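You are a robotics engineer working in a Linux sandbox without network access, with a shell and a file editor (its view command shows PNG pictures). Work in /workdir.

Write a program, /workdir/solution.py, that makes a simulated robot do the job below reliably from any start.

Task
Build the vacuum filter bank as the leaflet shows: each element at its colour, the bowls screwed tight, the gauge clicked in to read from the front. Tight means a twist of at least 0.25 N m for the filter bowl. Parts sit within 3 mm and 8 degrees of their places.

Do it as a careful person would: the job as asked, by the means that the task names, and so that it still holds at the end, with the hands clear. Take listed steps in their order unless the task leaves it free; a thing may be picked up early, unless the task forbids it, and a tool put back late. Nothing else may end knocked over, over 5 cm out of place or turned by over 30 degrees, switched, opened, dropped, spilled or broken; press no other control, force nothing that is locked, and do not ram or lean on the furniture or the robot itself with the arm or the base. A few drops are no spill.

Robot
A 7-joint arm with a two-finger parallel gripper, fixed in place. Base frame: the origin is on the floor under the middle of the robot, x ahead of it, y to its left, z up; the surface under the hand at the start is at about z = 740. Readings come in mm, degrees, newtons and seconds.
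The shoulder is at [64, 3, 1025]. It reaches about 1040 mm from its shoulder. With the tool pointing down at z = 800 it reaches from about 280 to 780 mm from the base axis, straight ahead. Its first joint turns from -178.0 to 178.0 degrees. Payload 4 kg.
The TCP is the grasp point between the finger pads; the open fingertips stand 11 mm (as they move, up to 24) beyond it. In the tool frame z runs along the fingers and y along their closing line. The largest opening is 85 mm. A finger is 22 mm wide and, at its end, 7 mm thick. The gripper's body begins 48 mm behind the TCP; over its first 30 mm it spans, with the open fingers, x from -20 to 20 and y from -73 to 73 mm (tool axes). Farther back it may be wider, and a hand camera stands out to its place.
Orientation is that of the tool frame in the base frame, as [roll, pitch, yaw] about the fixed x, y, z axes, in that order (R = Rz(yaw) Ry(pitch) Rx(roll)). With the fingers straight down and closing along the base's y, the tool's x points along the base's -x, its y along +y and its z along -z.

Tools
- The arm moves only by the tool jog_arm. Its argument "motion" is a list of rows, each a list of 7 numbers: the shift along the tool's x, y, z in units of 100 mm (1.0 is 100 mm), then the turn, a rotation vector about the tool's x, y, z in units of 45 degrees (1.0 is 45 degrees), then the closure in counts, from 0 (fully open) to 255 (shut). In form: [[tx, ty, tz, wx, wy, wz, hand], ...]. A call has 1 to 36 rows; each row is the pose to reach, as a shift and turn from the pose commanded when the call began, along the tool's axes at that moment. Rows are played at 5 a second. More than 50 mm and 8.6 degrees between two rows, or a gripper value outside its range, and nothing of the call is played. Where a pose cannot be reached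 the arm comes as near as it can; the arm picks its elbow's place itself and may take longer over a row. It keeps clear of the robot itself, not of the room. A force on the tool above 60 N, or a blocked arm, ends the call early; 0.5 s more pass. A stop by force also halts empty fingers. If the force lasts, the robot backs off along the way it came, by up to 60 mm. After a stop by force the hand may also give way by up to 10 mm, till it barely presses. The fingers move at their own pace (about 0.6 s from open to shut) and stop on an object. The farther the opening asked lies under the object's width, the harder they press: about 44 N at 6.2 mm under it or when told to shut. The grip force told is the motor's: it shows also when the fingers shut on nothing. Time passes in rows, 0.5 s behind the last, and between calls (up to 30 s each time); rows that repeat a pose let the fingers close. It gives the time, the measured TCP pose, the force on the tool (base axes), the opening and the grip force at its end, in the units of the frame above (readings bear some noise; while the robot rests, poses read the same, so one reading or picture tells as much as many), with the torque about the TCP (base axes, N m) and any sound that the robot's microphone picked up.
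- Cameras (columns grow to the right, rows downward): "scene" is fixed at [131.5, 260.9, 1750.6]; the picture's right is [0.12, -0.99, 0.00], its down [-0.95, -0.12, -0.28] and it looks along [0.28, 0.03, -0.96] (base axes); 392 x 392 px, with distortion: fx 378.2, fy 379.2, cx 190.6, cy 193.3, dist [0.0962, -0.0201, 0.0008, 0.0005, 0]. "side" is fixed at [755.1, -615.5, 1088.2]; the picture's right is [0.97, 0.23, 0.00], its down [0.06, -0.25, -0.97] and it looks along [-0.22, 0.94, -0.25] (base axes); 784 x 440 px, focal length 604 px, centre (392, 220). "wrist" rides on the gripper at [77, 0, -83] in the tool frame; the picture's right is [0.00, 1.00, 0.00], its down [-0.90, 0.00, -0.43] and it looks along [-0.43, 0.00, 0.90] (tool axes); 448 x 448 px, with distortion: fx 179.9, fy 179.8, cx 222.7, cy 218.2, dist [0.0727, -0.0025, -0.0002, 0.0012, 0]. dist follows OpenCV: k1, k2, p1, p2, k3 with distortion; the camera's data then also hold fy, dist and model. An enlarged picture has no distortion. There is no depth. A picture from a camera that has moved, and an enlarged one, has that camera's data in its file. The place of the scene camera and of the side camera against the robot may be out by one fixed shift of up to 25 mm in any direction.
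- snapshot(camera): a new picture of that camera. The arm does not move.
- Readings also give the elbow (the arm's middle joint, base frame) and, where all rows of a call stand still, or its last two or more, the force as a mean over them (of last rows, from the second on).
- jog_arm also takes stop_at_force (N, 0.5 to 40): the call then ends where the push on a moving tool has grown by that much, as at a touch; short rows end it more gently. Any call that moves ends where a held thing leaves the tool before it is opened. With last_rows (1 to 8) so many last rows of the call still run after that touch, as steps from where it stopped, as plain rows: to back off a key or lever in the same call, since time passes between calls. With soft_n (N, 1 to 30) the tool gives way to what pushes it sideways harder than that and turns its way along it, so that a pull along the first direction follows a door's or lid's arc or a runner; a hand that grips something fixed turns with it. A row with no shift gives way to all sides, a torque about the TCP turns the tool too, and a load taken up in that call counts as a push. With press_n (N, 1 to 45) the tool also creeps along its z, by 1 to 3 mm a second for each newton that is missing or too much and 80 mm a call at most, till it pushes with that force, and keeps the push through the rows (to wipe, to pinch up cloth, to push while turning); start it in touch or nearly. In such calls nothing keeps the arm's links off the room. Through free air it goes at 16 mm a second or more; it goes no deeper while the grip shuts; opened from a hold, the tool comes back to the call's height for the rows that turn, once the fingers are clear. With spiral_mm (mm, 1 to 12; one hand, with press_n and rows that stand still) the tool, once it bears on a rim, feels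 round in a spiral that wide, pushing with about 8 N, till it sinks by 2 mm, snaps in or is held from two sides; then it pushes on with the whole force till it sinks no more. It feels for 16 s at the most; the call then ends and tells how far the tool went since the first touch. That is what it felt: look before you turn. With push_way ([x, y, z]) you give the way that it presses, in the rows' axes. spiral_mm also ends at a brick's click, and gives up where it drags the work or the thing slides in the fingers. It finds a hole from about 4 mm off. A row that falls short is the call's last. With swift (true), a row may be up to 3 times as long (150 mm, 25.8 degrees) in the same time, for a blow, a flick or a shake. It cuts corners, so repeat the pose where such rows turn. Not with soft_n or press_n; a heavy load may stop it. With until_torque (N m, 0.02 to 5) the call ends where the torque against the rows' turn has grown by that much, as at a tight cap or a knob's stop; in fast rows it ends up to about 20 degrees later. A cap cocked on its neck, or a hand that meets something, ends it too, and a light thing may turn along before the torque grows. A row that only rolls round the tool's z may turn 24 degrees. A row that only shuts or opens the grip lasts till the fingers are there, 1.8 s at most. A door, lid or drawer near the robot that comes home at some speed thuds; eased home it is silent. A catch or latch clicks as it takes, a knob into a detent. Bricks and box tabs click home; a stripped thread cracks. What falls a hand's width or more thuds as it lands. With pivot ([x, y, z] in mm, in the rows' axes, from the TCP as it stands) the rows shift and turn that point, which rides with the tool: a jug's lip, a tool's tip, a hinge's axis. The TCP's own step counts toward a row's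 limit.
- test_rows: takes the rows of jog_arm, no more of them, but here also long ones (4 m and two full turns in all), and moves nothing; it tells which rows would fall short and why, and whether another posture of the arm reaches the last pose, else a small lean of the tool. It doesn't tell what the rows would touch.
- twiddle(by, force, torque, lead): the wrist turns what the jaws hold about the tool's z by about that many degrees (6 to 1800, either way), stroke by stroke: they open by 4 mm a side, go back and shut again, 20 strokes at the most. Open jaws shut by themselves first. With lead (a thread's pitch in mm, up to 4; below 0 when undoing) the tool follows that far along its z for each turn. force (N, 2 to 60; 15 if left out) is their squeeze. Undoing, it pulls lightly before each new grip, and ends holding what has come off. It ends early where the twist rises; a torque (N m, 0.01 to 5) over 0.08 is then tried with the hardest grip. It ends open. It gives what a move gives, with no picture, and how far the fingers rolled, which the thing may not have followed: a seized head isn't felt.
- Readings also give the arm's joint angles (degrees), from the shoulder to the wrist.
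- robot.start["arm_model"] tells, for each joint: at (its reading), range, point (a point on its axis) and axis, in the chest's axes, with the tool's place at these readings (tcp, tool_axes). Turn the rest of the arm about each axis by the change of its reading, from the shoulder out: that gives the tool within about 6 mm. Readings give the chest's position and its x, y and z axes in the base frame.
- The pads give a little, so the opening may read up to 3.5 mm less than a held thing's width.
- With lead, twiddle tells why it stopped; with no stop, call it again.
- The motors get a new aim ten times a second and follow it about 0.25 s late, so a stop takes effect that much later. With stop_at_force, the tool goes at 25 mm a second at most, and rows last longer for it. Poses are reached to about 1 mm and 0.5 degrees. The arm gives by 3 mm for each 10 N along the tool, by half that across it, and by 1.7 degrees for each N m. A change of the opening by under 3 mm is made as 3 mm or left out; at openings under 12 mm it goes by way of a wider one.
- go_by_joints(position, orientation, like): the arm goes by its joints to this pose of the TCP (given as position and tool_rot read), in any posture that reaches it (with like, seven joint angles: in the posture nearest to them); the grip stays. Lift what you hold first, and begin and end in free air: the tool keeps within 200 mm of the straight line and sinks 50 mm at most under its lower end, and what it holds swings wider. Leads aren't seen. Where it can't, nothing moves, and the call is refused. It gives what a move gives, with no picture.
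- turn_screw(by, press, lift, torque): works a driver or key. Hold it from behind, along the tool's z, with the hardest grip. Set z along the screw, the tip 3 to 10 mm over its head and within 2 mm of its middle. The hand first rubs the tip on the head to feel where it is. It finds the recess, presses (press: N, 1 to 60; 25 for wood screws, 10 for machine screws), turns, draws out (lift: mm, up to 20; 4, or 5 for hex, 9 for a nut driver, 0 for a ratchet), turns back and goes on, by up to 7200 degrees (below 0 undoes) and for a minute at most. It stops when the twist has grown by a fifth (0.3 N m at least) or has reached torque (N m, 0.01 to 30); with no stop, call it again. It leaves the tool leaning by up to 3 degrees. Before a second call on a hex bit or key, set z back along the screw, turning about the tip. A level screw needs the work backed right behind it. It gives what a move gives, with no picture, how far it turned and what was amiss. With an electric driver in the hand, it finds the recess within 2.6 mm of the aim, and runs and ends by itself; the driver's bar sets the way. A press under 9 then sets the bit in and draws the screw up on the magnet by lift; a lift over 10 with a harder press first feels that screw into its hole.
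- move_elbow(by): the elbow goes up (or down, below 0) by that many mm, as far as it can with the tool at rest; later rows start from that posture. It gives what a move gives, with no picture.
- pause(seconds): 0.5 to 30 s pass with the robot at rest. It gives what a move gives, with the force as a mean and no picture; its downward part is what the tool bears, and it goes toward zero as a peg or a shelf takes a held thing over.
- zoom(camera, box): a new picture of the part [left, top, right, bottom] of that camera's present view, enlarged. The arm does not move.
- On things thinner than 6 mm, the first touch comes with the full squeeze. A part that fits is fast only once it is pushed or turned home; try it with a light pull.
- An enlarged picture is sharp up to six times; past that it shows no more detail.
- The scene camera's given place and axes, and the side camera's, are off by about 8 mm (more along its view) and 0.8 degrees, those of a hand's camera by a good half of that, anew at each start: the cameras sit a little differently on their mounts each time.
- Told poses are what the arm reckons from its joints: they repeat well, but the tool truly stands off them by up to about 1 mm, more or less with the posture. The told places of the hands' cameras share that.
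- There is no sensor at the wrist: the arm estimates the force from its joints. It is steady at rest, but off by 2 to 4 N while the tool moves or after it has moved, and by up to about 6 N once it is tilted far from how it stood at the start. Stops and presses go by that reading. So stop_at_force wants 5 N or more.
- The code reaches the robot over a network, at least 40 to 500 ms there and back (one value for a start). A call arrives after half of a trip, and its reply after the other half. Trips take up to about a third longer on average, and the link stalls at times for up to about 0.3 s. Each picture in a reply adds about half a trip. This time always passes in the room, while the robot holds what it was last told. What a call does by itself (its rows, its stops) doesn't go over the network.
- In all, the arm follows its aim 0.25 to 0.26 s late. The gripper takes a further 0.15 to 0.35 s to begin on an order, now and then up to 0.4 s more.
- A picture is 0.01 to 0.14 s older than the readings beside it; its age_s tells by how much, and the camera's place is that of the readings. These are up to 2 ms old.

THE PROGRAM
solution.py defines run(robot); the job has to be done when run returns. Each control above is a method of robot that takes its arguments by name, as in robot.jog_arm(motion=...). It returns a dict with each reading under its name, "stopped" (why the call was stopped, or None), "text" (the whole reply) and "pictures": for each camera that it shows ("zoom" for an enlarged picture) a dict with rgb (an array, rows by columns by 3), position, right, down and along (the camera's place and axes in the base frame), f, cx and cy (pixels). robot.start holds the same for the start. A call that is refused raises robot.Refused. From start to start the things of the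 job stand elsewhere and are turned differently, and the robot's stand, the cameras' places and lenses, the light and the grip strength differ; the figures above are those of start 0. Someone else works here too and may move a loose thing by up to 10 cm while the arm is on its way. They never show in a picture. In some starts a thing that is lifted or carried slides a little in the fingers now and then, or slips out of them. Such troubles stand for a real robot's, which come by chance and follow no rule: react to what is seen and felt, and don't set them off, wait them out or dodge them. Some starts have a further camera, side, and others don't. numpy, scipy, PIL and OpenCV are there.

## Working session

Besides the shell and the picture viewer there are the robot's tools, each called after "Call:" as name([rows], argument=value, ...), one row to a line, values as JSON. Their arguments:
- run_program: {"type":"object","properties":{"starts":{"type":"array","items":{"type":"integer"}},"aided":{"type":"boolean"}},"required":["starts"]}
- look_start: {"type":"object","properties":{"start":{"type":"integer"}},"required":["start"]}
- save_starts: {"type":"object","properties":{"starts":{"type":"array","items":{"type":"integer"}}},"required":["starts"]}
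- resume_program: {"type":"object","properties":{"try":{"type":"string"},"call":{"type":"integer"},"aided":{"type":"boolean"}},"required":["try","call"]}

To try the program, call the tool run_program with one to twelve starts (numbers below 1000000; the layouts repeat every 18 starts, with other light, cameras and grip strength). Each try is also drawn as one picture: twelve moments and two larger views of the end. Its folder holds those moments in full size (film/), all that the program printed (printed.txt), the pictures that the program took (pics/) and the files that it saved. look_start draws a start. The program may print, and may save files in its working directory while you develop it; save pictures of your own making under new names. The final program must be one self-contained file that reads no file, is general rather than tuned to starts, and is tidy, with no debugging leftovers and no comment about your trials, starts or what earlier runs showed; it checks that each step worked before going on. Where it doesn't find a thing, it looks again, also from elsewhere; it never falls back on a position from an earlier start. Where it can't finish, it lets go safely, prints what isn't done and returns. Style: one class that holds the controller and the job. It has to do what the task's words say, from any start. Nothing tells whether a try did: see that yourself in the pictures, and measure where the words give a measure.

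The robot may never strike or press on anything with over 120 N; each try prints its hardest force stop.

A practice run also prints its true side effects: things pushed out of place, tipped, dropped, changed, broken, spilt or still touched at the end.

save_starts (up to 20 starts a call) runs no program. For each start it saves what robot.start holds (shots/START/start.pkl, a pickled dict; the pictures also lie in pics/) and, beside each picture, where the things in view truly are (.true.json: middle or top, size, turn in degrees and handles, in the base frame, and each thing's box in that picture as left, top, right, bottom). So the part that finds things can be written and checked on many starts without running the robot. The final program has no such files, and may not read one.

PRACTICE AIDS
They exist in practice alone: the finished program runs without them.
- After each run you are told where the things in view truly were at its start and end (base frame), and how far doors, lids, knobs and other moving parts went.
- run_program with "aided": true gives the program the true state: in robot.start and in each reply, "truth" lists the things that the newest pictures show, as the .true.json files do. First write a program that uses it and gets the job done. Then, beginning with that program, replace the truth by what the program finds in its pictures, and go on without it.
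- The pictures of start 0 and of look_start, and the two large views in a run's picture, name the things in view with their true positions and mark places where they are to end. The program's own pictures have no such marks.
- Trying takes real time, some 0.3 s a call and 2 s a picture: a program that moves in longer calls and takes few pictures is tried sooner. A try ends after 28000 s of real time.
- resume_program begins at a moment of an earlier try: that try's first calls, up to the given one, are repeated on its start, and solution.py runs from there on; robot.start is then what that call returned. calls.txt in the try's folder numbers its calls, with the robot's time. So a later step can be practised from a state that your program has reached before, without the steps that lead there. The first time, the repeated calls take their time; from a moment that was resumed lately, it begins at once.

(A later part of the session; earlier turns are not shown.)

```bash
cd /workdir && cat src/50_find.py src/75_scene.py
```

```text
# ---------------------------------------------------------------- finding things in pictures

def colour_at(view, points):
    return sample(view.rgb, project(view, points))


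def label_colours(view, T):
    """The colour of each station's label, for a manifold at T."""
    eye, colours = apply(inverse(T), view.camera[:3, 3]), []
    for points in map(label_points, STATIONS):
        hidden = hidden_by(MANIFOLD, points, eye)
        colours.append(np.median(colour_at(view, apply(T, points if hidden.all() else points[~hidden])), axis=0))
    return np.array(colours)


def level_places(view, step, mask=None, z=TABLE_Z):
    """Places on the table, step pixels apart, that the view shows (where a mask is set)."""
    pixels = np.stack(np.meshgrid(np.arange(0, view.size[0], step), np.arange(0, view.size[1], step)), -1)
    pixels = pixels.reshape(-1, 2)
    if mask is not None:
        pixels = pixels[sample(mask.astype(np.float32), pixels) > 0.5]
    places = on_level(view, pixels, z)
    places[:, 2] = TABLE_Z
    distance = np.hypot(places[:, 0], places[:, 1])
    return places[(distance > 240) & (distance < 1020) & (places[:, 0] > -0.35 * distance)]


def find_level(shape, view, places, yaws, lean=np.eye(4), loose=0.01):
    """Poses of a large thing that stands level on the table, the best borne out first: (support, pose)."""
    scale = float(pixels_per_mm(view, places.mean(0))) if len(places) else 1.0
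    attitudes, blockers, results = [turn(z=yaw) @ lean for yaw in yaws], [view.hand], []
    for _, T in search(shape, attitudes, places, view, direction_map(view, max(1.5, 3 * scale)), 8, 25.0):
        T = fit(shape, T, [view], (15, 15, loose, 0.01, 0.01, 5), (8, 6, 4, 3, 2), lambda _: blockers)
        results.append((edge_support(shape, T, view, blockers, tolerance=1.5), T))
    return sorted(results, key=lambda result: -result[0])


def find_manifold(view, least):
    """The manifold's pose in a wide view, with at least that support and a label at each station, or None."""
    step = max(3, int(6 * pixels_per_mm(view, on_level(view, view.size / 2, TABLE_Z))))
    for support, T in find_level(MANIFOLD, view, level_places(view, step), range(0, 360, 5), loose=15.0):
        labels = label_colours(view, T) + 3.0
        bare = colour_at(view, apply(T, [((a + b) / 2, -44, 8) for a, b in zip(STATIONS, STATIONS[1:])])).mean(0) + 3.0
        contrasts = np.linalg.norm(np.log(labels / bare), axis=1)
        if support > least and contrasts.min() > 0.2 and np.ptp(tint(labels), axis=0).min() > 0.3:
            return T
    return None


def calibrate(views, poses, T, blockers):
    """Fit the hand camera's true seat and the manifold's pose T to views of it from several sides.

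    poses: the manifold's pose as each view alone shows it.  Gives the seat, in the told camera's frame, and T.
    """
    spread, state = (8, 8, 12, 1, 1, 1, 20, 20, 2, 0.05, 0.05, 5), np.zeros(12)

    def unpack(v):
        return shift(*v[:3]) @ turn(*v[3:6]), shift(*v[6:9]) @ T @ turn(*v[9:])

    for reach in (1.5, 1.2, 1.0, 0.7):
        matches = [match_edges(MANIFOLD, at, view, blockers(view), reach) for view, at in zip(views, poses)]
        local = [apply(inverse(at), match.points) for match, at in zip(matches, poses)]

        def residuals(step):
            seat, placed = unpack(state + step)
            return np.concatenate([misfit(match, apply(placed, points), match.view.told @ seat)
                                   for match, points in zip(matches, local)])

        for width in (4.0, 1.0, 0.4):
            state = state + robust_step(residuals, np.concatenate([m.weights for m in matches]), spread, state, width)
        seat, placed = unpack(state)
        poses = [placed] * len(views)
        for view in views:
            view.camera = view.told @ seat
    return seat, placed


def ground(points, fixtures):
    """The height of what lies under each point: the table or a fixed thing on it."""
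    z = np.full(len(points), TABLE_Z)
    for shape, T in fixtures:
        local = apply(inverse(T), points)[:, :2]
        for low, high in shape.boxes:
            over = np.all((local > low[:2]) & (local < high[:2]), axis=1)
            z[over] = np.maximum(z[over], TABLE_Z + high[2])
    return z


def tint(colour):
    """A colour's red and blue against its green, whatever its brightness."""
    red, green, blue = np.moveaxis(np.asarray(colour) + 0.02, -1, 0)
    return np.stack([np.log(red / green), np.log(blue / green)], -1)


def part_colour(kind, T, view, blockers=()):
    """The colour that a part at T shows, or None where its coloured surface is out of sight."""
    points = apply(T, kind.paint[~hidden_by(kind.shape, kind.paint, apply(inverse(T), view.camera[:3, 3]))])
    points = points[unhidden(view, points, blockers)] if len(points) else points
    return np.median(colour_at(view, points), axis=0) if len(points) > 5 else None


def station_for(colour, labels):
    """The number of the station whose label has this colour, or a paler one of its hue; None if there is none."""
    white = labels[labels.min(1).argmax()]
    wanted, shown = tint(labels / white), tint(colour / white)
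    wanted *= np.clip(wanted @ shown / ((wanted ** 2).sum(1) + 1e-6), 1.0, 3.0)[:, None]
    gaps = np.linalg.norm(shown - wanted, axis=1) / (0.25 + 0.4 * np.linalg.norm(wanted, axis=1))
    k = int(gaps.argmin())
    return k if gaps[k] < 1 and colour.max() > 0.3 * labels[k].max() else None


def right_colour(kind, colour, labels):
    """Whether a part of that kind can have the colour, in the light that the labels show."""
    if colour is None:
        return kind in (TUBE, GAUGE)
    if kind is ELEMENT:
        return station_for(colour, labels) is not None
    shade = colour / labels[labels.min(1).argmax()]
    if kind is RING:
        return tint(shade)[0] > 0.5
    plain = np.linalg.norm(tint(shade)) < 0.45
    return plain and (shade.mean() < 0.9 if kind is BOWL else shade.mean() > 0.3 if kind is GAUGE else True)


def perforation(T, view, blockers):
    """How plainly the rows of holes of a core tube at T show, from 0 to 1; None where its side does not."""
    eye = apply(inverse(T), view.camera[:3, 3])
    angles = math.atan2(eye[1], eye[0]) + np.radians(np.arange(-50, 51, 5.0))[:, None]
    heights = np.arange(6.0, TUBE.height - 6.0, HOLE_PITCH / 8)
    points = apply(T, np.stack(np.broadcast_arrays(8.0 * np.cos(angles), 8.0 * np.sin(angles), heights), -1))
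    pixels, seen = project(view, points), unhidden(view, points.reshape(-1, 3), blockers).reshape(points.shape[:2])
    seen = seen[:, :-8] & seen[:, 4:-4] & seen[:, 8:]
    if seen.mean() < 0.25 or np.linalg.norm(pixels[:, 8:] - pixels[:, :-8], axis=2).mean() < 4.5:
        return None
    tone = np.log(sample(view.rgb, pixels).mean(2) + 10.0)
    half, full = (np.mean((tone[:, :-8] - other)[seen] ** 2) for other in (tone[:, 4:-4], tone[:, 8:]))
    return float(max(half - full, 0.0) / (half + full + 0.004))


def part_support(kind, T, view, blockers, tolerance=0.5):
    """How well a view bears out a part at T: by its edges and, for a core tube, by its holes."""
    support = edge_support(kind.shape, T, view, blockers, tolerance)
    holes = perforation(T, view, blockers) if kind is TUBE and support > 0.15 else None
    return support if holes is None else support * min(0.3 + 1.5 * holes, 1.25)


def find_parts(kind, view, fixtures, labels, near=None, within=None):
    """Poses in which a view may show a part of that kind, the best borne out first: (support, pose)."""
    scale = float(pixels_per_mm(view, on_level(view, view.size / 2, TABLE_Z)))
    field, blockers, found = direction_map(view, max(1.0, 1.2 * scale)), [view.hand], []
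    busy = cv2.blur(np.abs(field[1:-1, 1:-1]), (1 + int(1.3 * kind.width * scale),) * 2) > 0.06
    for tilt in kind.rests:
        rest, level = set_on_origin(kind, turn(y=tilt)) @ turn(y=tilt), tilt % 180 == 0
        step = max(2, round((1.8 if level and kind is TUBE else 2.8) * scale))
        places = level_places(view, step, busy, TABLE_Z + 4 + apply(rest, kind.middle)[2])
        if near is not None:
            places = places[np.linalg.norm(places[:, :2] - near[:2], axis=1) < within]
        places[:, 2] = ground(places, fixtures)
        count = 1 + int(35 * math.sin(math.radians(tilt))) // (2 if kind.either_way and tilt == 90 else 1)
        attitudes = [turn(z=yaw) @ rest for yaw in np.arange(count) / count * (180 if kind.either_way and tilt == 90 else 360)]
        for _, T in search(kind.shape, attitudes, places, view, field, 5, 0.6 * kind.width):
            rise, lean = (2.0 * scale, 0.01) if level else (0.5, 0.5) if kind is TUBE else (2.0 * scale, 4.0)
            T = fit(kind.shape, T, [view], (4, 4, rise, lean, lean, 6), (3, 2, 1.5, 1), lambda _: blockers, kind.middle)
            if right_colour(kind, part_colour(kind, T, view, blockers), labels):
                found.append((part_support(kind, T, view, blockers, 0.6) * (1 - tilt / 900), T))
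    return sorted(found, key=lambda result: -result[0])


def at_true_height(kind, T, views, blockers):
    """A pose seen in the first view, slid along its line of sight to where the views bear it out best."""
    sight = views[0].camera[:3, 3] - middle_of(kind, T)
    poses = [shift(*(rise * sight / sight[2])) @ T for rise in range(-12, 50, 2)]
    return max(poses, key=lambda P: sum(part_support(kind, P, view, blockers(view), 1.0) for view in views))


def shifted_to_fit(kind, T, view, blockers, offsets=((0.0, 0.0),)):
    """A part's pose slid over the table, from each of some offsets, to fit one view: the best support and its pose."""
    spread = (2, 2, 0.02, 0.02, 0.02, 0.02 if abs(T[2, 2]) > 0.99 else 2)
    poses = [fit(kind.shape, shift(*offset) @ T, [view], spread, (2, 1.5, 1, 0.7, 0.6), blockers, kind.middle)
             for offset in offsets]
    return max(((part_support(kind, P, view, blockers(view)), P) for P in poses), key=lambda result: result[0])


def at_rest(kind, T):
    """A pose turned about the part's middle to stand upright or to lie level; None if it is far from both."""
    axis, middle = T[:3, 2], middle_of(kind, T)
    goal = UP if axis[2] > 0.7 else unit(axis * (1, 1, 0))
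    if angle_between(axis, goal) > 15.0 or not (goal is UP or kind in (TUBE, ELEMENT)):
        return None
    return shift(*middle) @ turn(*unit(np.cross(axis, goal)) * angle_between(axis, goal)) @ shift(*-middle) @ T


def settle(kind, T, views, blockers):
    """A part's pose fitted to close views, and its support; one that fits as well at rest is taken to be so."""
    def support(P):
        return float(np.mean([part_support(kind, P, view, blockers(view)) for view in views]))

    def lowest(P):
        return apply(P, kind.skin)[:, 2].min() - TABLE_Z

    def refit(P, rise):
        spread = (2, 2, rise, 0.001, 0.001, 0.001 if P[2, 2] > 0.7 else 4.0)
        return fit(kind.shape, P, views, spread, (2, 1.5, 1, 0.7, 0.6), blockers, kind.middle)

    free = fit(kind.shape, T, views, (5, 5, 8, 12, 12, 12), (3, 2, 1.5, 1, 0.7, 0.6), blockers, kind.middle)
    if kind.either_way and free[2, 2] < 0:
        free = free @ kind.other_way
    choices = [(0.0, free)]
    for P in [refit(P, 3.0) for P in (at_rest(kind, free), at_rest(kind, T)) if P is not None]:
        bonus = 0.02 + 0.05 * (angle_between(P[:3, 2], free[:3, 2]) < 2.5)
        gap = min((level - lowest(P) for level in (0.0, BOARD_TOP, STAND_TOP)), key=abs)
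        choices += [(bonus + 0.06, refit(shift(z=gap) @ P, 0.001))] + [(bonus, P)] * int(abs(gap) > 1.8)
    T = max(choices, key=lambda choice: choice[0] + support(choice[1]) - (lowest(choice[1]) < -1.5))[1]
    return T, float(np.mean([shifted_to_fit(kind, T, view, blockers)[0] for view in views]))


def read_dial(T, view):
    """The gauge's pose with its -y toward the dial's foot, going by the red needle; None if that does not show."""
    angles = np.radians(np.arange(0, 360, 1.0))[:, None]
    radii = np.linspace(5, 12, 15)
    points = apply(T, np.stack([radii * np.cos(angles), radii * np.sin(angles), 0 * angles * radii + GAUGE.height], -1))
    if angle_between(T[:3, 2], view.camera[:3, 3] - T[:3, 3]) > 65 or not unhidden(view, points[:, -1], [view.hand]).all():
        return None
    redness = tint(colour_at(view, points) + 10.0)[..., 0].mean(1)
    redness -= np.median(redness)
    if redness.max() < 0.15:
        return None
    weights = np.maximum(redness - 0.5 * redness.max(), 0.0)
    return T @ turn(z=math.degrees(np.angle(weights @ np.exp(1j * angles[:, 0]))) - NEEDLE_AT_REST)

    # ------------------------------------------------------------ the fixed things

    def locate_manifold(self):
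        """Look round from high up till the manifold is found."""
        first = np.clip(stance(self.arm, self.tool)[0], -45.0, 45.0)
        for bearing, distance in [(first, 400.0), *itertools.product((10, 42, -25, -60), (420.0, 500.0))]:
            self.move(stance_pose(self.arm, bearing, distance, SAFE_Z), step=42.0)
            guess = find_manifold(self.snapshot(), 0.45)
            if guess is not None:
                bearing, distance = stance(self.arm, guess)[:2]
                self.move(stance_pose(self.arm, bearing, np.clip(distance - 60.0, 330.0, 520.0), SAFE_Z), step=42.0)
                self.manifold = find_manifold(self.zoom(guess[:3, 3], 440.0), 0.55)
                if self.manifold is not None:
                    return
        raise RuntimeError("the manifold is not to be seen")

    def calibrate_camera(self):
        """View the manifold from all round, to learn how the hand camera truly sits and what the labels' colours are."""
        views, poses = [], []
        for lean, spin in (((0, 0), 0), ((0, -32), 0), ((0, -10), 90), ((30, 0), 80), ((-30, 0), -80), ((0, -10), -90)):
            view = self.look(apply(self.manifold, (0, 0, BAR_TOP)), 290.0, 240.0, lean, spin)
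            T = fit(MANIFOLD, self.manifold, [view], (10, 10, 12, 1, 1, 2), (8, 6, 4, 3, 2, 1.5, 1), lambda v: [v.hand])
            if edge_support(MANIFOLD, T, view, [view.hand]) < 0.5:
                T = find_manifold(view, 0.55)
            if T is not None:
                views.append(view)
                poses.append(T)
        if len(views) < 4:
            raise RuntimeError("the manifold is not seen well enough")
        level = shift(*self.manifold[:2, 3], TABLE_Z) @ turn(z=heading(self.manifold[:3, 0]))
        self.camera_seat, self.manifold = calibrate(views, poses, level, lambda v: [v.hand])
        self.mount = self.mount @ self.camera_seat
        self.labels = np.median([label_colours(view, self.manifold) for view in views], axis=0)

    def calibrate_jaws(self):
        """Look at the fingers, to learn how far to the side of the told TCP they truly meet."""
        self.set_jaws(40.0)
        view = self.zoom(self.tool[:3, 3], 90.0)
        view.camera = self.mount
        T = fit(finger_sides(self.width), np.eye(4), [view], (2, 3, 0.01, 0.01, 0.01, 0.01), (2.5, 1.5, 1, 0.7, 0.5))
        if edge_support(finger_sides(self.width), T, view) < 0.5:
            raise RuntimeError("the fingers are not seen well enough")
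        self.jaws = self.jaws @ shift(y=T[1, 3])
        self.mount = shift(y=-T[1, 3]) @ self.mount
        self.note(self.reply)

    def locate_leaflet(self):
        """Find the leaflet, which stands tall enough to be in the hand's way."""
        site, found = self.site(), [(0.4, None)]
        for x in (0, -250, 250):
            view = self.look(apply(site, (x, 240, 60)), 620.0, 470.0, (0, -28))
            yaws = heading(site[:3, 0]) + np.arange(-45, 46, 3)
            found += find_level(LEAFLET, view, level_places(view, 5), yaws, LEAFLET_LEAN)
            support, T = max(found, key=lambda result: result[0])
            self.leaflet = [] if T is None else [(LEAFLET, T)]
            if support > 0.55:
                return support

    def note_board(self, view):
        """Add a parts board that the view shows, if it is a new one."""
        view = blanked(view, self.leaflet + [(MANIFOLD, self.manifold)])
        yaws = heading(self.site()[:3, 0]) + np.arange(-45, 46, 3)
        for support, T in find_level(BOARD, view, level_places(view, 6), yaws)[:1]:
            if support > 0.62 and all(np.linalg.norm(T[:3, 3] - known[:3, 3]) > 200 for _, known in self.boards):
                has_stands = edge_support(RING_STANDS, T, view, [view.hand], 1.5) > 0.45
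                self.boards.append((BOARD, T))
                self.fittings.append((RING_STANDS if has_stands else GAUGE_BLOCK, T))

    # ------------------------------------------------------------ the parts

    def lacking(self, kind):
        return (1 if kind is GAUGE else len(STATIONS)) - sum(part.kind is kind for part in self.parts)

    def forget(self, part):
        """Strike a part from the known ones; the search for it will begin where it last was."""
        self.parts = [other for other in self.parts if other is not part]
        self.astray = np.array([*middle_of(part.kind, part.pose)[:2], TABLE_Z])

    def in_the_way(self, kind, but=None):
        """The known things that a loose part of that kind cannot reach into."""
        fittings = [(shape, T) for shape, T in self.fittings if not (kind is GAUGE and shape is GAUGE_BLOCK)]
        return fittings + [(MANIFOLD, self.manifold)] + self.standing(but)

    def without_known(self, view, kind, on_fixtures):
        """The view with what is known already left out; a ring may lie right on a fixed thing."""
        known = self.standing() if kind is RING or on_fixtures else self.in_the_way(kind)
        return blanked(view, [view.hand] + [(BOARD_RIM, T) for _, T in self.boards] + self.leaflet + known)

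    def blockers(self, but=None):
        """A function that gives, for a view, all that may hide a part in it."""
        return lambda view: [view.hand, (MANIFOLD, self.manifold)] + self.fittings + self.standing(but)

    def survey(self, thorough=False):
        """Look over the table till no part is lacking, first where one has gone astray."""
        rounds = [apply(self.site(), [(x, y, 0) for x, y in spots]) for spots in SURVEY_SPOTS]
        if self.astray is not None:
            rounds, self.astray, thorough = [[self.astray]] + rounds, None, True
        for spots in rounds:
            if not any(map(self.lacking, KINDS)):
                return
            views = []
            for spot in spots:
                self.persist(lambda: views.append(self.look(spot, 440.0, 380.0, (0, -8))), tries=2)
            for view in views:
                if len(self.boards) < 2:
                    self.note_board(view)
                self.recheck(view)
            tried = {kind.name: [] for kind in KINDS}
            for rule, kind in itertools.product([(0.42, 7, False), (0.3, 2, False)] + [(0.45, 2, True)] * thorough, KINDS):
                self.collect(kind, views, tried[kind.name], *rule)

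    def recheck(self, view):
        """Examine anew the loose parts that a wide view ought to show and does not."""
        for part in [part for part in self.parts if not part.placed and part is not self.held]:
            kind, blockers = part.kind, self.blockers(but=part)(view) + self.leaflet
            T = fit(kind.shape, part.pose, [view], (1.5, 1.5, 0.01, 0.01, 0.01, 0.01), (2.5, 1.5), lambda _: blockers)
            if visible_edges(kind.shape, T, view, blockers)[2] > 0.6 and part_support(kind, T, view, blockers) < 0.36:
                self.forget(part)
                self.persist(self.examine, kind, middle_of(kind, part.pose))

    def collect(self, kind, views, tried, least, most, on_fixtures):
        """Examine up to so many sightings of a kind in wide views, the likeliest first, till none of it is lacking."""
        if not self.lacking(kind):
            return
        sightings = [(support, middle_of(kind, T)) for view in views for support, T in
                     find_parts(kind, self.without_known(view, kind, on_fixtures), self.fixtures(), self.labels)]
        for support, middle in sorted(sightings, key=lambda sighting: -sighting[0]):
            taken = tried + [middle_of(part.kind, part.pose) for part in self.parts if not part.placed]
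            if support < least or not self.lacking(kind) or not most:
                break
            if self.on_bench(middle) and all(np.linalg.norm((middle - other)[:2]) > 0.4 * kind.width + 8 for other in taken):
                tried.append(middle)
                most -= 1
                self.persist(self.examine, kind, middle, tries=2)

    def on_bench(self, point):
        local = apply(inverse(self.bench()), point)[:2]
        return np.all(local > BENCH[0]) and np.all(local < BENCH[1])

    def examine(self, kind, middle):
        """Look closely from two sides; a part of that kind that is there joins the known ones.  Gives it, or None."""
        size, blockers = kind.size + 65.0, self.blockers()
        first = self.look(middle, size, 215.0, (22, -12))
        alike = [(kind.shape, part.pose) for part in self.parts if part.kind is kind]
        sightings = find_parts(kind, blanked(first, self.leaflet + alike), self.fixtures(), self.labels, middle, 30.0)[:5]
        if not sightings or sightings[0][0] < 0.35:
            return None
        views = [first, self.look(middle_of(kind, sightings[0][1]), size, 215.0, (-22, -12))]
        solid = self.boards + self.in_the_way(kind)
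        fits = [settle(kind, at_true_height(kind, T, views, blockers), views, blockers) for _, T in sightings]
        T, support = max(((T, support * (clearance(kind.balls, [T], solid) > -3.0)) for T, support in fits),
                         key=lambda result: result[1])
        colours = [part_colour(kind, T, view, blockers(view)) for view in views]
        if support < 0.45 or not all(right_colour(kind, colour, self.labels) for colour in colours):
            return None
        part = Record(kind=kind, pose=T, support=support, placed=False, done=False, station=None, dial_read=False, mishaps=0)
        if kind is ELEMENT:
            part.station = station_for(np.mean(colours, axis=0), self.labels)
            if part.station is None or any(other.kind is kind and other.station == part.station for other in self.parts):
                return None
        if kind is GAUGE:
            readings = [reading for reading in (read_dial(T, view) for view in views) if reading is not None]
            if readings:
                part.pose, part.dial_read = readings[0], True
            elif T[2, 2] > 0.9:
                return None
        for station in range(len(STATIONS)) if kind in (RING, TUBE, ELEMENT) else ():
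            if part.station in (None, station) and at_home(kind, self.manifold @ seat_of(kind, station), T):
                part.placed, part.done, part.station = True, True, station
        self.parts.append(part)
        return part
```

```bash
cd /workdir && ./lg 044_start49 340 420 170; echo; ./lg 044_start52 385 470 170; cat devlog.py devrun.py
```

```text
[ 356 c124 #54] track 0.86 [0.6, 0.0, -0.2] [-0.0, 0.0, 0.1]
[ 356 c124 #54] measure seal ring 0 False 0.52 [0.3, 0.0, -0.8] [0.4, 0.4, -0.0]
[ 367 c129 #55] track 0.81 [-0.5, 0.2, 0.1] [0.0, 0.0, 0.1]
[ 367 c129 #55] measure seal ring 0 True 0.51 [0.2, 0.0, -1.2] [-0.5, 0.9, -0.0]
[ 367 c129 #55] == install seal ring 1
[ 367 c129 #55] grip seal ring at [185. 567. 758.] stance [81, 587, 778, -31, 7, -12] lean 0.0 w 9.0 True 0.1s
[ 372 c131 #56] confirm 0.78 [-0.6, 1.2, -0.0]
[ 382 c135 #57] ref moved 0.6 [1.03, 1.09, 0.03] w 9.3 27.7
[ 389 c138 #58] !! TROUBLE in install : the seal ring is not seen in the hand 
[ 391 c139 #58] == install seal ring 1
[ 392 c141 #59] !! TROUBLE in install : the seal ring is not seen in the hand 
[ 394 c142 #59] == install seal ring 1
[ 394 c142 #59] set_down seal ring
[ 394 c142 #59] !! TROUBLE in install : no place to set the seal ring down 
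[ 394 c142 #59] == install seal ring 2
[ 394 c142 #59] set_down seal ring
[ 394 c142 #59] !! TROUBLE in install : no place to set the seal ring down 
[ 394 c142 #59] == install seal ring 2
[ 394 c142 #59] set_down seal ring
[ 394 c142 #59] !! TROUBLE in install : no place to set the seal ring down 
[ 394 c142 #59] == install seal ring 2
[ 394 c142 #59] set_down seal ring
[ 394 c142 #59] !! TROUBLE in install : no place to set the seal ring down 
[ 394 c142 #59] == install seal ring 1
[ 394 c142 #59] set_down seal ring
[ 394 c142 #59] !! TROUBLE in install : no place to set the seal ring down 
[ 394 c142 #59] == install seal ring 1
[ 394 c142 #59] set_down seal ring
[ 394 c142 #59] !! TROUBLE in install : no place to set the seal ring down 
[ 394 c142 #59] == install seal ring 1
[ 394 c142 #59] set_down seal ring
[ 394 c142 #59] !! TROUBLE in install : no place to set the seal ring down 
[ 394 c142 #59] == install seal ring 2
[ 394 c142 #59] set_down seal ring
[ 394 c142 #59] !! TROUBLE in install : no place to set the seal ring down 
[ 394 c142 #59] == install seal ring 2
[ 394 c142 #59] set_down seal ring
[ 394 c142 #59] !! TROUBLE in install : no place to set the seal ring down 
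[ 394 c142 #59] == install seal ring 2
[ 394 c142 #59] set_down seal ring
[ 394 c142 #59] !! TROUBLE in install : no place to set the seal ring down 
[ 394 c142 #59] == install seal ring 1
[ 394 c142 #59] set_down seal ring
[ 394 c142 #59] !! TROUBLE in install : no place to set the seal ring down 
[ 394 c142 #59] == install seal ring 1
[ 394 c142 #59] set_down seal ring
[ 394 c142 #59] !! TROUBLE in install : no place to set the seal ring down 
[ 394 c142 #59] set_down seal ring
[ 394 c142 #59] !! TROUBLE in set_down : no place to set the seal ring down 
[ 410 c143 #59]    ! [435.7, 450.8, 835.8] F [-1.7, -0.4, 0.2] w 5.1 stopped in row 22: TOUCH

[ 387 c131 #52] track 0.88 [0.1, -0.0, -0.3] [-0.0, -0.0, -0.1]
[ 387 c131 #52] measure seal ring 1 True 0.58 [0.2, -0.0, -0.6] [-0.2, 0.2, -0.0]
[ 387 c131 #52] == install seal ring 2
[ 387 c131 #52] grip seal ring at [381. 170. 759.] stance [23, 374, 779, 30, 12, 21] lean 0.0 w 9.0 True 0.1s
[ 392 c133 #53] confirm 0.91 [0.7, -0.0, -0.0]
[ 403 c136 #53]    ! [407.5, 143.3, 782.6] F [0.2, -0.8, 0.4] w 0.0 stopped in row 2: the held thing left the tool; the commanded pose is now the measured one
[ 403 c136 #53] forget seal ring
[ 403 c136 #53] !! TROUBLE in install : the jaws did not shut on the seal ring 
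[ 409 c139 #53] == install seal ring 2
[ 409 c139 #53] survey begins {} [382.03569572 169.78658183 740.        ]
[ 422 c144 #55]    q [97, 21, 42, 135, 22, 31, -48] [38, 291, 867, -24, -8, -10]
[ 422 c145 #56] examine seal ring [378. 170. 759.] -> ([379.7, 171.3, 761.9], 'tilt', 0.7, 0.93, None, False, False)
[ 422 c145 #56] survey: boards [(True, array([446., 169.])), (False, array([ 446., -445.]))] lacking [0, 0, 0, 0, 0]
[ 422 c145 #56] grip seal ring at [380. 171. 759.] stance [33, 370, 779, -31, 9, -14] lean 0.0 w 9.0 True 0.0s
[ 427 c147 #57] confirm 0.89 [0.1, 0.6, -0.0]
[ 437 c151 #58] ref moved 0.81 [0.61, 0.17, 0.02] w 8.8 29.5
[ 450 c155 #59] !! TROUBLE in install : the seal ring is not seen in the hand 
[ 452 c156 #59] == install seal ring 2
[ 453 c158 #60] !! TROUBLE in install : the seal ring is not seen in the hand 
[ 455 c159 #60] == install seal ring 2
[ 455 c159 #60] set_down seal ring
[ 455 c159 #60] !! TROUBLE in install : no place to set the seal ring down 
[ 455 c159 #60] == install seal ring 2
[ 455 c159 #60] set_down seal ring
[ 455 c159 #60] !! TROUBLE in install : no place to set the seal ring down 
[ 455 c159 #60] == install seal ring 2
[ 455 c159 #60] set_down seal ring
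[ 455 c159 #60] !! TROUBLE in install : no place to set the seal ring down 
[ 455 c159 #60] == install seal ring 2
[ 455 c159 #60] set_down seal ring
[ 455 c159 #60] !! TROUBLE in install : no place to set the seal ring down 
[ 455 c159 #60] == install seal ring 2
[ 455 c159 #60] set_down seal ring
[ 455 c159 #60] !! TROUBLE in install : no place to set the seal ring down 
[ 455 c159 #60] set_down seal ring
[ 455 c159 #60] !! TROUBLE in set_down : no place to set the seal ring down 
[ 466 c160 #60]    ! [446.8, -200.1, 844.0] F [-2.0, -1.9, 0.9] w 5.2 stopped in row 19: TOUCH
import pickle, time, traceback
def P(T): return '%s %s'%(np.round(T[:3,3],1).tolist(), np.round(twist_of(T)[1],1).tolist())
class Budget(BaseException): pass
LOG=None
BUDGET=2300
F=FilterBankBuilder
class Dev(F):
    troubles=0; qlimit=55
    def __init__(self,robot):
        self.shots=[]; self.tag="start"; self.cks=[]; super().__init__(Counting(robot))
    def say(self,*a):
        global LOG
        LOG=LOG or open('log.txt','w'); print('[%4.0f c%d #%d]'%(self.reply['time'],self.robot.n,len(self.shots)-1),*a,file=LOG,flush=True)
    def view_of(self,pic):
        v=self.last=super().view_of(pic); v.n=len(self.shots); q=dict(pic); q['rgb']=cv2.imencode('.png',np.asarray(pic['rgb'],np.uint8))[1]
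        self.shots.append(dict(pic=q,told=self.tool@inverse(self.jaws),mount=self.mount,seat=self.camera_seat,width=self.width,tag=self.tag,manifold=self.manifold,boards=list(self.boards),parts=[(p.kind.name,p.pose,p.placed) for p in self.parts],held=self.held and (self.held.kind.name,self.held.in_hand))); return v
    def note(self,reply):
        r=super().note(reply)
        if 'out of reach' in reply['text']: self.say('   q',np.round(reply['joint angles']).astype(int).tolist())
        extra=[l for l in reply['text'].split('\n') if l.split(':')[0] not in ('hardest press of base, trunk or arm so far','stops so far','time','position','tool_rot','force','ft_torque','gripper_width','gripper_force','joint angles','elbow','chest position','chest axes','mean force',"joints allow a turn about the tool's z of",'truth')]
        if (r or extra) and reply['time']>0: self.say('   !',reply['position'],'F',reply['force'],'w',reply['gripper_width'],(' | '.join(extra) or r).replace('the force on the tool changed by as much as was asked','TOUCH').replace("; the commanded pose now lies on the row's line, as far along as the tool got",'')[:260])
        if reply['time']>BUDGET: raise Budget()
        return r
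    def move(self,*way,**k):
        try: super().move(*way,**k)
        finally:
            q=np.array(self.reply['joint angles']); s=stance(self.arm,self.tool)
            if abs(wrap(q[0]-s[0]))>self.qlimit: self.say('   q',q.round().astype(int).tolist(),s.round().astype(int).tolist())
    def unfold(self):
        self.say('unfold'); super().unfold()
    def calibrate_camera(self):
        self.tag='cal'; super().calibrate_camera(); self.say('seat',P(self.camera_seat),'manifold',P(self.manifold))
    def locate_leaflet(self):
        self.tag='leaf'; s=super().locate_leaflet(); self.say('leaflet',s,[(T[:2,3].round(),round(heading(T[:3,0]))) for _,T in self.leaflet])
    def survey(self,**k):
        self.tag='survey'; self.say('survey begins',k,self.astray); super().survey(**k); self.say('survey: boards',[(s is RING_STANDS,T[:2,3].round()) for s,T in self.fittings],'lacking',[self.lacking(k) for k in KINDS])
    def examine(self,kind,middle):
        self.tag='examine'; p=super().examine(kind,middle); self.tag='survey'
        self.say('examine',kind.name,middle.round(),'->',p and (middle_of(kind,p.pose).round(1).tolist(),'tilt',round(angle_between(p.pose[:3,2],UP),1),round(float(p.support),2),p.station,p.placed,p.dial_read and round(heading(p.pose[:3,0]),1)))
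        return p
    def dump(self):
        pickle.dump(dict(shots=self.shots,seat=self.camera_seat,manifold=self.manifold,told_mount=self.mount@inverse(self.camera_seat),labels=self.labels,boards=self.boards,leaflet=self.leaflet,fittings=self.fittings),open('shots.pkl','wb'))
    def make_way(self,part):
        self.say('make_way',part.kind.name); super().make_way(part)
    def forget(self,part):
        self.say('forget',part.kind.name); super().forget(part)
    def verify(self,part):
        r=super().verify(part); self.say('verify',part.kind.name,r); return r
    def plan_grip(self,part):
        t=time.process_time(); g=super().plan_grip(part)
        if g is None: self.say('NO GRIP',part.kind.name,'%.1fs'%(time.process_time()-t)); return
        self.say('grip',part.kind.name,'at',part.pose[:3,3].round(),'stance',stance(self.arm,part.pose@g.pose).round().astype(int).tolist(),'lean',g.lean,'w',g.width,g.direct,'%.1fs'%(time.process_time()-t)); return g
    def confirm(self,part,view):
        self.shots[-1]['tag']='confirm'; T=part.pose
        try: super().confirm(part,view)
        finally: self.say('confirm',round(part_support(part.kind,part.pose,view,self.blockers(part)(view),.5),2),(middle_of(part.kind,part.pose)-middle_of(part.kind,T)).round(1).tolist())
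    def check_hold(self,view):
        self.shots[-1]['tag']='hold'; T=self.held.in_hand; s=super().check_hold(view); N=self.held.in_hand; self.shots[-1]['hold']=(self.held.kind.name,N)
        self.say('hold',round(s,2),'foot moved',(N[:3,3]-T[:3,3]).round(2).tolist(),'y',middle_of(self.held.kind,N)[1].round(2),'swing',twist_of(N@inverse(T))[1].round(1).tolist(),'w',self.width,self.reply['gripper_force']); return s
    def note_hold(self,part,grip):
        T=inverse(self.tool)@part.pose; super().note_hold(part,grip); self.shots[-1]['tag']='ref'; self.shots[-1]['hold']=(part.kind.name,part.in_hand); self.say('ref moved',round(edge_support(part.kind.shape,self.last.tool@part.in_hand,self.last,self.blockers(part)(self.last),.5),2),(middle_of(part.kind,part.in_hand)-middle_of(part.kind,T)).round(2).tolist(),'w',self.width,self.reply['gripper_force'])
    def track_manifold(self,view):
        T=self.manifold; s=super().track_manifold(view); self.say('track',round(s,2),P(inverse(T)@self.manifold)); return s
    def calibrate_jaws(self):
        self.tag='jaws'; super().calibrate_jaws(); self.say('jaws',self.jaws[1,3].round(2))
    def state(self,tag):
        r=self.reply; self.say(tag,'p',r['position'],'rot',r['tool_rot'],'F',r['force'],'T',r['ft_torque'],'w',r['gripper_width'],r['gripper_force'],'q',np.round(r['joint angles']).astype(int).tolist())
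    def measure(self,part,view):
        kind, blockers = part.kind, self.in_view(view, but=part) + [(MANIFOLD, self.manifold)] * (part.kind is RING)
        home=self.manifold@seat_of(kind,part.station); T=super().measure(part,view)
        if self.shots[-1]['tag']!='hold': self.shots[-1]['tag']='measure'
        Q=T if T is not None else fit(kind.shape, home, [view], (0.3, 0.3, 3, 2, 2, 0.01), (1.5, 1, 0.7, 0.5), lambda _: blockers)
        self.say('measure',kind.name,part.station,T is not None,round(part_support(kind,Q,view,blockers,.5),2),P(inverse(home)@Q)); return T
    def lower(self,tool):
        n=self.robot.n
        try: super().lower(tool)
        finally: self.say('lower',self.held and self.held.kind.name,'calls',self.robot.n-n,'at',(inverse(tool)@self.tool)[:3,3].round(1).tolist())
    def twist(self,bowl,by,step):
        t0=self.reply['ft_torque'][2]; r=super().twist(bowl,by,step); self.state('twist by %.0f step %.0f -> %.1f %s T0 %.2f'%(by,step,r[0],r[1],t0)); return r
    def screw_down(self,bowl):
        r=super().screw_down(bowl); self.say('screwed',r,round(bowl.turned)); return r
    def set_down(self):
        self.say('set_down',self.held.kind.name); return super().set_down()
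    def install(self,kind,station):
        self.say('== install',kind.name,station); super().install(kind,station)
    def persist(self,step,*a,**k):
        name=getattr(step,'__name__','')
        if name=='install' and a[0].name not in self.cks: self.cks.append(a[0].name); checkpoint(self,a[0].name)
        def logged(*a):
            try: step(*a)
            except (RuntimeError,ValueError,self.robot.Refused) as e: self.say('!! TROUBLE in',name,':',str(e)[:200],traceback.format_exc()[-900:] if isinstance(e,ValueError) else ''); self.troubles+=1; raise
        return super().persist(logged,*a,**k)
CONST={id(v):k for k,v in dict(RING=RING,TUBE=TUBE,ELEMENT=ELEMENT,BOWL=BOWL,GAUGE=GAUGE,MANIFOLD=MANIFOLD,BOARD=BOARD,RING_STANDS=RING_STANDS,GAUGE_BLOCK=GAUGE_BLOCK,LEAFLET=LEAFLET,TABLE=TABLE,COLUMN_AND_MAST=COLUMN_AND_MAST).items()}
class Pk(pickle.Pickler):
    def persistent_id(self,o): return CONST.get(id(o))
class Upk(pickle.Unpickler):
    def persistent_load(self,k): return globals()[k]
class Counting:
    def __init__(self,robot,n=0): self.r=robot; self.n=n; self.start=robot.start; self.Refused=robot.Refused
    def __getattr__(self,k):
        def f(**a):
            self.n+=1; return getattr(self.r,k)(**a)
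        return f
def checkpoint(d,tag=''):
    Pk(open('ck_%d.pkl'%d.robot.n,'wb')).dump({k:v for k,v in vars(d).items() if k not in ('robot','shots','last')}); d.say('checkpoint',d.robot.n,tag)
def restore(robot,run,n):
    d=Dev.__new__(Dev); vars(d).update(Upk(open('/workdir/runs/%s/ck_%d.pkl'%(run,n),'rb')).load()); d.robot=Counting(robot,n); d.shots=[]
    return d
def run(robot):
    import builtins
    cv2.setNumThreads(1)
    t=time.process_time(); real=builtins.print
    d=restore(robot,*RESUME) if RESUME else Dev(robot)
    globals()['print']=lambda *a,**k: real(*a,**k) if k else d.say('print:',*a)
    undone='cut'
    try:
        if RESUME:
            keep=Dev.persist; skip=[6]
            def persist(self,step,*a,**k):
                if skip[0]: skip[0]-=1; return True
                return keep(self,step,*a,**k)
            Dev.persist=persist
        undone=[(k.name,s) for k,s in d.build()]; d.finish()
    except Budget: pass
    except Exception: real(traceback.format_exc()[-700:])
    import resource
    real('UNDONE',undone,len(d.open_seats()),'troubles',d.troubles,'cpu %.0f'%(time.process_time()-t),'MB',resource.getrusage(resource.RUSAGE_SELF).ru_maxrss//1024)
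    d.dump()
RESUME=None
```

```bash
cd /workdir && ls runs/044_start49 | head -30; sed -n 128,146p runs/044_start49/calls.txt | cut -c1-260; echo; sed -n 133,160p runs/044_start52/calls.txt | cut -c1-260; grep -h TROUBLE runs/044_start{44,47,56,58}/log.txt | cut -c1-200
```

```text
calls.txt
ck_102.pkl
film
film.png
log.txt
pics
printed.txt
shots.pkl
solution.py
128 366.9 s jog_arm
129 367.2 s zoom
130 372.1 s jog_arm
131 372.3 s zoom
132 377.3 s jog_arm
133 379.8 s jog_arm
134 381.6 s jog_arm
135 381.9 s zoom
136 384.8 s jog_arm
137 389.2 s jog_arm
138 389.5 s zoom
139 390.8 s jog_arm
140 392.2 s jog_arm
141 392.4 s zoom
142 393.8 s jog_arm
143 410.1 s jog_arm
144 411.6 s jog_arm
145 414.2 s jog_arm
146 416.8 s jog_arm

133 392.7 s zoom
134 397.7 s jog_arm
135 400.3 s jog_arm
136 402.6 s jog_arm
137 404.2 s jog_arm
138 406.4 s jog_arm
139 408.8 s jog_arm
140 411.7 s jog_arm
141 412.0 s zoom
142 416.9 s jog_arm
143 417.3 s zoom
144 421.8 s jog_arm
145 422.1 s zoom
146 427.1 s jog_arm
147 427.4 s zoom
148 432.4 s jog_arm
149 435.0 s jog_arm
150 436.8 s jog_arm
151 437.2 s zoom
152 440.2 s jog_arm
153 446.2 s jog_arm
154 450.2 s jog_arm
155 450.5 s zoom
156 451.9 s jog_arm
157 453.3 s jog_arm
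158 453.6 s zoom
159 455.0 s jog_arm
160 466.2 s jog_arm
[ 978 c370 #97] !! TROUBLE in install : the filter bowl is not where it was 
[ 299 c98 #42] !! TROUBLE in install : the seal ring has left the hand 
[ 496 c198 #68] !! TROUBLE in install : the core tube has left the hand 
[ 527 c212 #73] !! TROUBLE in install : the core tube has left the hand 
[ 398 c153 #55] !! TROUBLE in install : the core tube has left the hand 
[ 976 c387 #99] !! TROUBLE in install : the filter bowl does not go in 
[1121 c420 #107] !! TROUBLE in install : the filter bowl is not where it was 
[1361 c510 #123] !! TROUBLE in install : the manifold is not where it was 
```

```bash
cd /workdir && for r in runs/04[0-4]_start*; do echo $r $(grep -A6 "grip seal ring" $r/log.txt | grep -E "ref moved|hold " | sed -E 's/.*ref moved [0-9.]+ (\[[^]]*\]) w ([0-9.]+).*/R\2/; s/.*hold .* w ([0-9.]+) .*/h\1/' | tr '\n' ' '); done
```

```text
runs/040_start0 [ 213 c61 #25] ref moved [-0.17, 1.78, -0.22] w 8.8 43.6 h8.8 h8.8 [ 263 c84 #30] ref moved [-0.2, -1.41, 0.01] w 9.2 44.0 h9.2 h9.2 [ 306 c105 #35] ref moved [0.92, 1.49, -0.42] w 8.8 43.5 h8.8 h8.8
runs/040_start1 [ 291 c94 #43] ref moved [0.46, -1.59, 0.52] w 9.4 28.8 h9.4 h9.4 [ 332 c115 #48] ref moved [0.56, 0.73, 0.55] w 9.4 28.7 h9.4 h9.4 [ 382 c137 #53] ref moved [0.96, 1.13, 0.36] w 9.4 28.9 h9.4 h9.4
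runs/040_start10 [ 294 c96 #44] ref moved [-0.13, 0.7, 0.09] w 9.1 29.9 h9.1 h9.1 [ 344 c119 #49] ref moved [0.75, 0.55, 0.16] w 9.1 30.1 h9.1 h9.1 [ 398 c141 #54] ref moved [1.09, -2.08, 0.45] w 9.1 30.2 h9.1 h9.1
runs/040_start12
runs/040_start16 [ 306 c94 #44] ref moved [0.46, -0.49, 0.13] w 9.1 42.2 h9.1 h9.1 [ 350 c114 #49] ref moved [0.15, -0.22, 0.18] w 8.8 42.1 h8.8 h8.8 [ 394 c134 #54] ref moved [0.38, 2.06, 0.09] w 8.8 41.9 h8.8 h8.8
runs/040_start2
runs/040_start3 [ 306 c98 #46] ref moved [-0.54, -1.42, 0.03] w 8.8 22.8 h8.8 h8.8 [ 350 c119 #51] ref moved [0.16, -1.58, -0.2] w 9.2 22.8 h9.2 h9.2 [ 394 c140 #56] ref moved [0.35, -1.64, -0.02] w 9.2 22.6 h9.2 h9.2
runs/040_start4
runs/040_start5 [ 290 c96 #45] ref moved [0.02, 1.65, 0.06] w 9.1 24.2 h9.1 h9.1 [ 339 c118 #50] ref moved [-0.39, 2.0, 0.13] w 9.1 24.9 h9.1 h9.1 [ 392 c141 #55] ref moved [0.48, 2.27, 0.4] w 8.8 25.1 h8.8 h8.8
runs/040_start6 [ 282 c86 #40] ref moved [0.43, 2.46, 0.7] w 9.2 45.0 h9.2 h9.2 [ 334 c109 #45] ref moved [-0.22, 2.66, 0.29] w 9.2 44.8 h9.2 h9.2 [ 386 c132 #50] ref moved [0.0, 2.16, 0.4] w 9.2 44.7 h9.2 h9.2
runs/040_start7 [ 387 c118 #52] ref moved [0.76, 1.4, 0.17] w 8.8 26.0 h8.8 h8.8 [ 438 c140 #57] ref moved [-0.07, 2.12, 0.33] w 8.8 26.1 h8.8 h8.8 [ 490 c162 #62] ref moved [0.77, -0.24, 0.03] w 8.8 26.1 h8.8 h8.8
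runs/040_start9 [ 455 c147 #66] ref moved [-0.55, 0.83, 0.29] w 8.7 41.1 h8.7 h8.7 [ 500 c168 #71] ref moved [-0.32, -1.1, 0.11] w 8.7 41.1 h8.7 h8.7 [ 542 c188 #76] ref moved [-0.89, -1.09, 0.1] w 9.3 41.7 h9.3 h9.3
runs/041_start18 R8.8 h8.8 h8.8 R9.1 h9.1 h9.1 R9.1 h9.1 h9.1
runs/041_start20 R8.7 h8.7 h8.7 R8.7 h8.7 h8.7 R9.2 h9.2
runs/041_start21 R9.2 h9.2 h9.2 R8.7 h8.7 h8.7 R8.7 h8.7 h8.7
runs/041_start22 R9.1 h9.1 h9.1 R9.1 h9.1 h9.1 R9.1 h9.1 h9.1
runs/041_start25 R9.1 h9.1 h8.7 R9.1 h9.1 h9.1 R9.1 h9.1 h9.1
runs/041_start26 R8.8 h8.8 h8.8 R9.2 h9.2 h9.2 R8.8 h8.8 h8.8
runs/041_start27 R9.2 h9.2 h9.2 R9.2 h9.2 h9.2 R9.2 h9.2 h9.2
runs/041_start30 R9.1 h9.1 h9.1 R9.1 h9.1 h9.1 R9.1 h8.9 h8.9
runs/041_start31 R9.2 h9.2 h9.2 R9.2 h9.2 h9.2 R9.2 h9.2 h9.2
runs/041_start32 R9.3 h9.3 h9.3 R9.3 h9.3 h9.3 R9.3 h9.3 h9.3
runs/041_start33 R9.2 h8.8 h8.8 R9.2 h9.2 h9.2 R9.2 h9.2 h9.2
runs/041_start35 R9.2 h9.2 h9.2 R9.2 h9.2 h9.2 R8.8 h8.8 h8.8
runs/042_start18 R8.8 h8.8 h8.8 R8.8 h8.8 h8.8 R9.1 h9.1 h9.1
runs/042_start22 R9.1 h9.1 h9.1 R8.8 h8.8 h8.8 R9.1 h8.8 h8.8
runs/042_start30 R9.1 h9.1 h9.1 R8.9 R8.9 h8.9 h8.9 R7.2 h7.2 h7.2
runs/042_start32 R9.3 h9.3 h9.3 R9.0 h9.0 h9.0 R9.0 h9.0 h9.0
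runs/042_start36 R9.2 h9.2 h9.2 R8.8 h8.8 h8.8 R9.2 h9.2 h9.2
runs/042_start38 R9.1 h8.7 h8.7 R8.7 h8.7 h8.7 R8.7 h8.7 h8.7
runs/042_start39 R9.1 h9.1 h9.1 R9.1 h9.1 h9.1 R9.1 h9.1 h9.1
runs/042_start40 R9.0 h9.0 h9.0 R9.3 h9.3 h9.3 R9.0 h9.0 h9.0
runs/042_start41 R9.4 h9.4 h9.4 R9.4 h9.4 h9.4 R9.4 h9.4 h9.4
runs/042_start42 R9.1 h9.1 h9.1 R8.8 h8.8 h8.8 R9.1 h8.8 h8.8
runs/042_start43 R8.7 h8.7 h8.7 R9.3 h9.3 h9.3 R9.3 h9.3 h9.3
runs/042_start45 R9.2 h9.2 h9.2 R9.2 h9.2 h9.2 R9.2 h9.2 h9.2
runs/043_start9
runs/044_start44 R9.2 h9.2 h9.2 R9.2 h9.2 h9.2 R8.8 h8.8 h8.8
runs/044_start46 R9.2 h8.8 h8.8 R9.2 h8.8 h8.8 R9.2 h9.2 h9.2
runs/044_start47 R9.3 R9.3 h9.3 h9.3 R8.7 h8.7 h8.7 R7.5 h7.5 h7.5
runs/044_start49 R9.3 h9.3 h9.3 R9.3
runs/044_start51 R9.2 h9.2 h9.2 R9.2 h9.2 h9.2 R9.2 h9.2 h9.2
runs/044_start52 R9.2 h9.2 h9.2 R8.8 h8.8 h8.8 R8.8
runs/044_start53 R8.8 h8.8 h8.8 R8.8 h8.8 h8.8 R9.2 h9.2 h9.2
runs/044_start55 R8.7 h8.7 h8.7 R8.7 h8.7 h8.7 R9.3 h9.3 h9.3
runs/044_start56 R9.2 h8.9 h8.9 R9.2 h9.2 h9.2 R9.2 h9.2 h9.2
runs/044_start58 R9.4 h9.4 h9.4 R9.0 h9.0 h9.0 R9.4 h9.4 h9.4
runs/044_start61 R8.8 h8.8 h8.8 R9.2 h9.2 h9.2 R8.8 h8.8 h8.8
runs/044_start63 R8.8 h8.8 h8.8 R9.2 h9.2 h9.2 R8.8 h8.8 h8.8grep: runs/043_start9/log.txt: No such file or directory
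```

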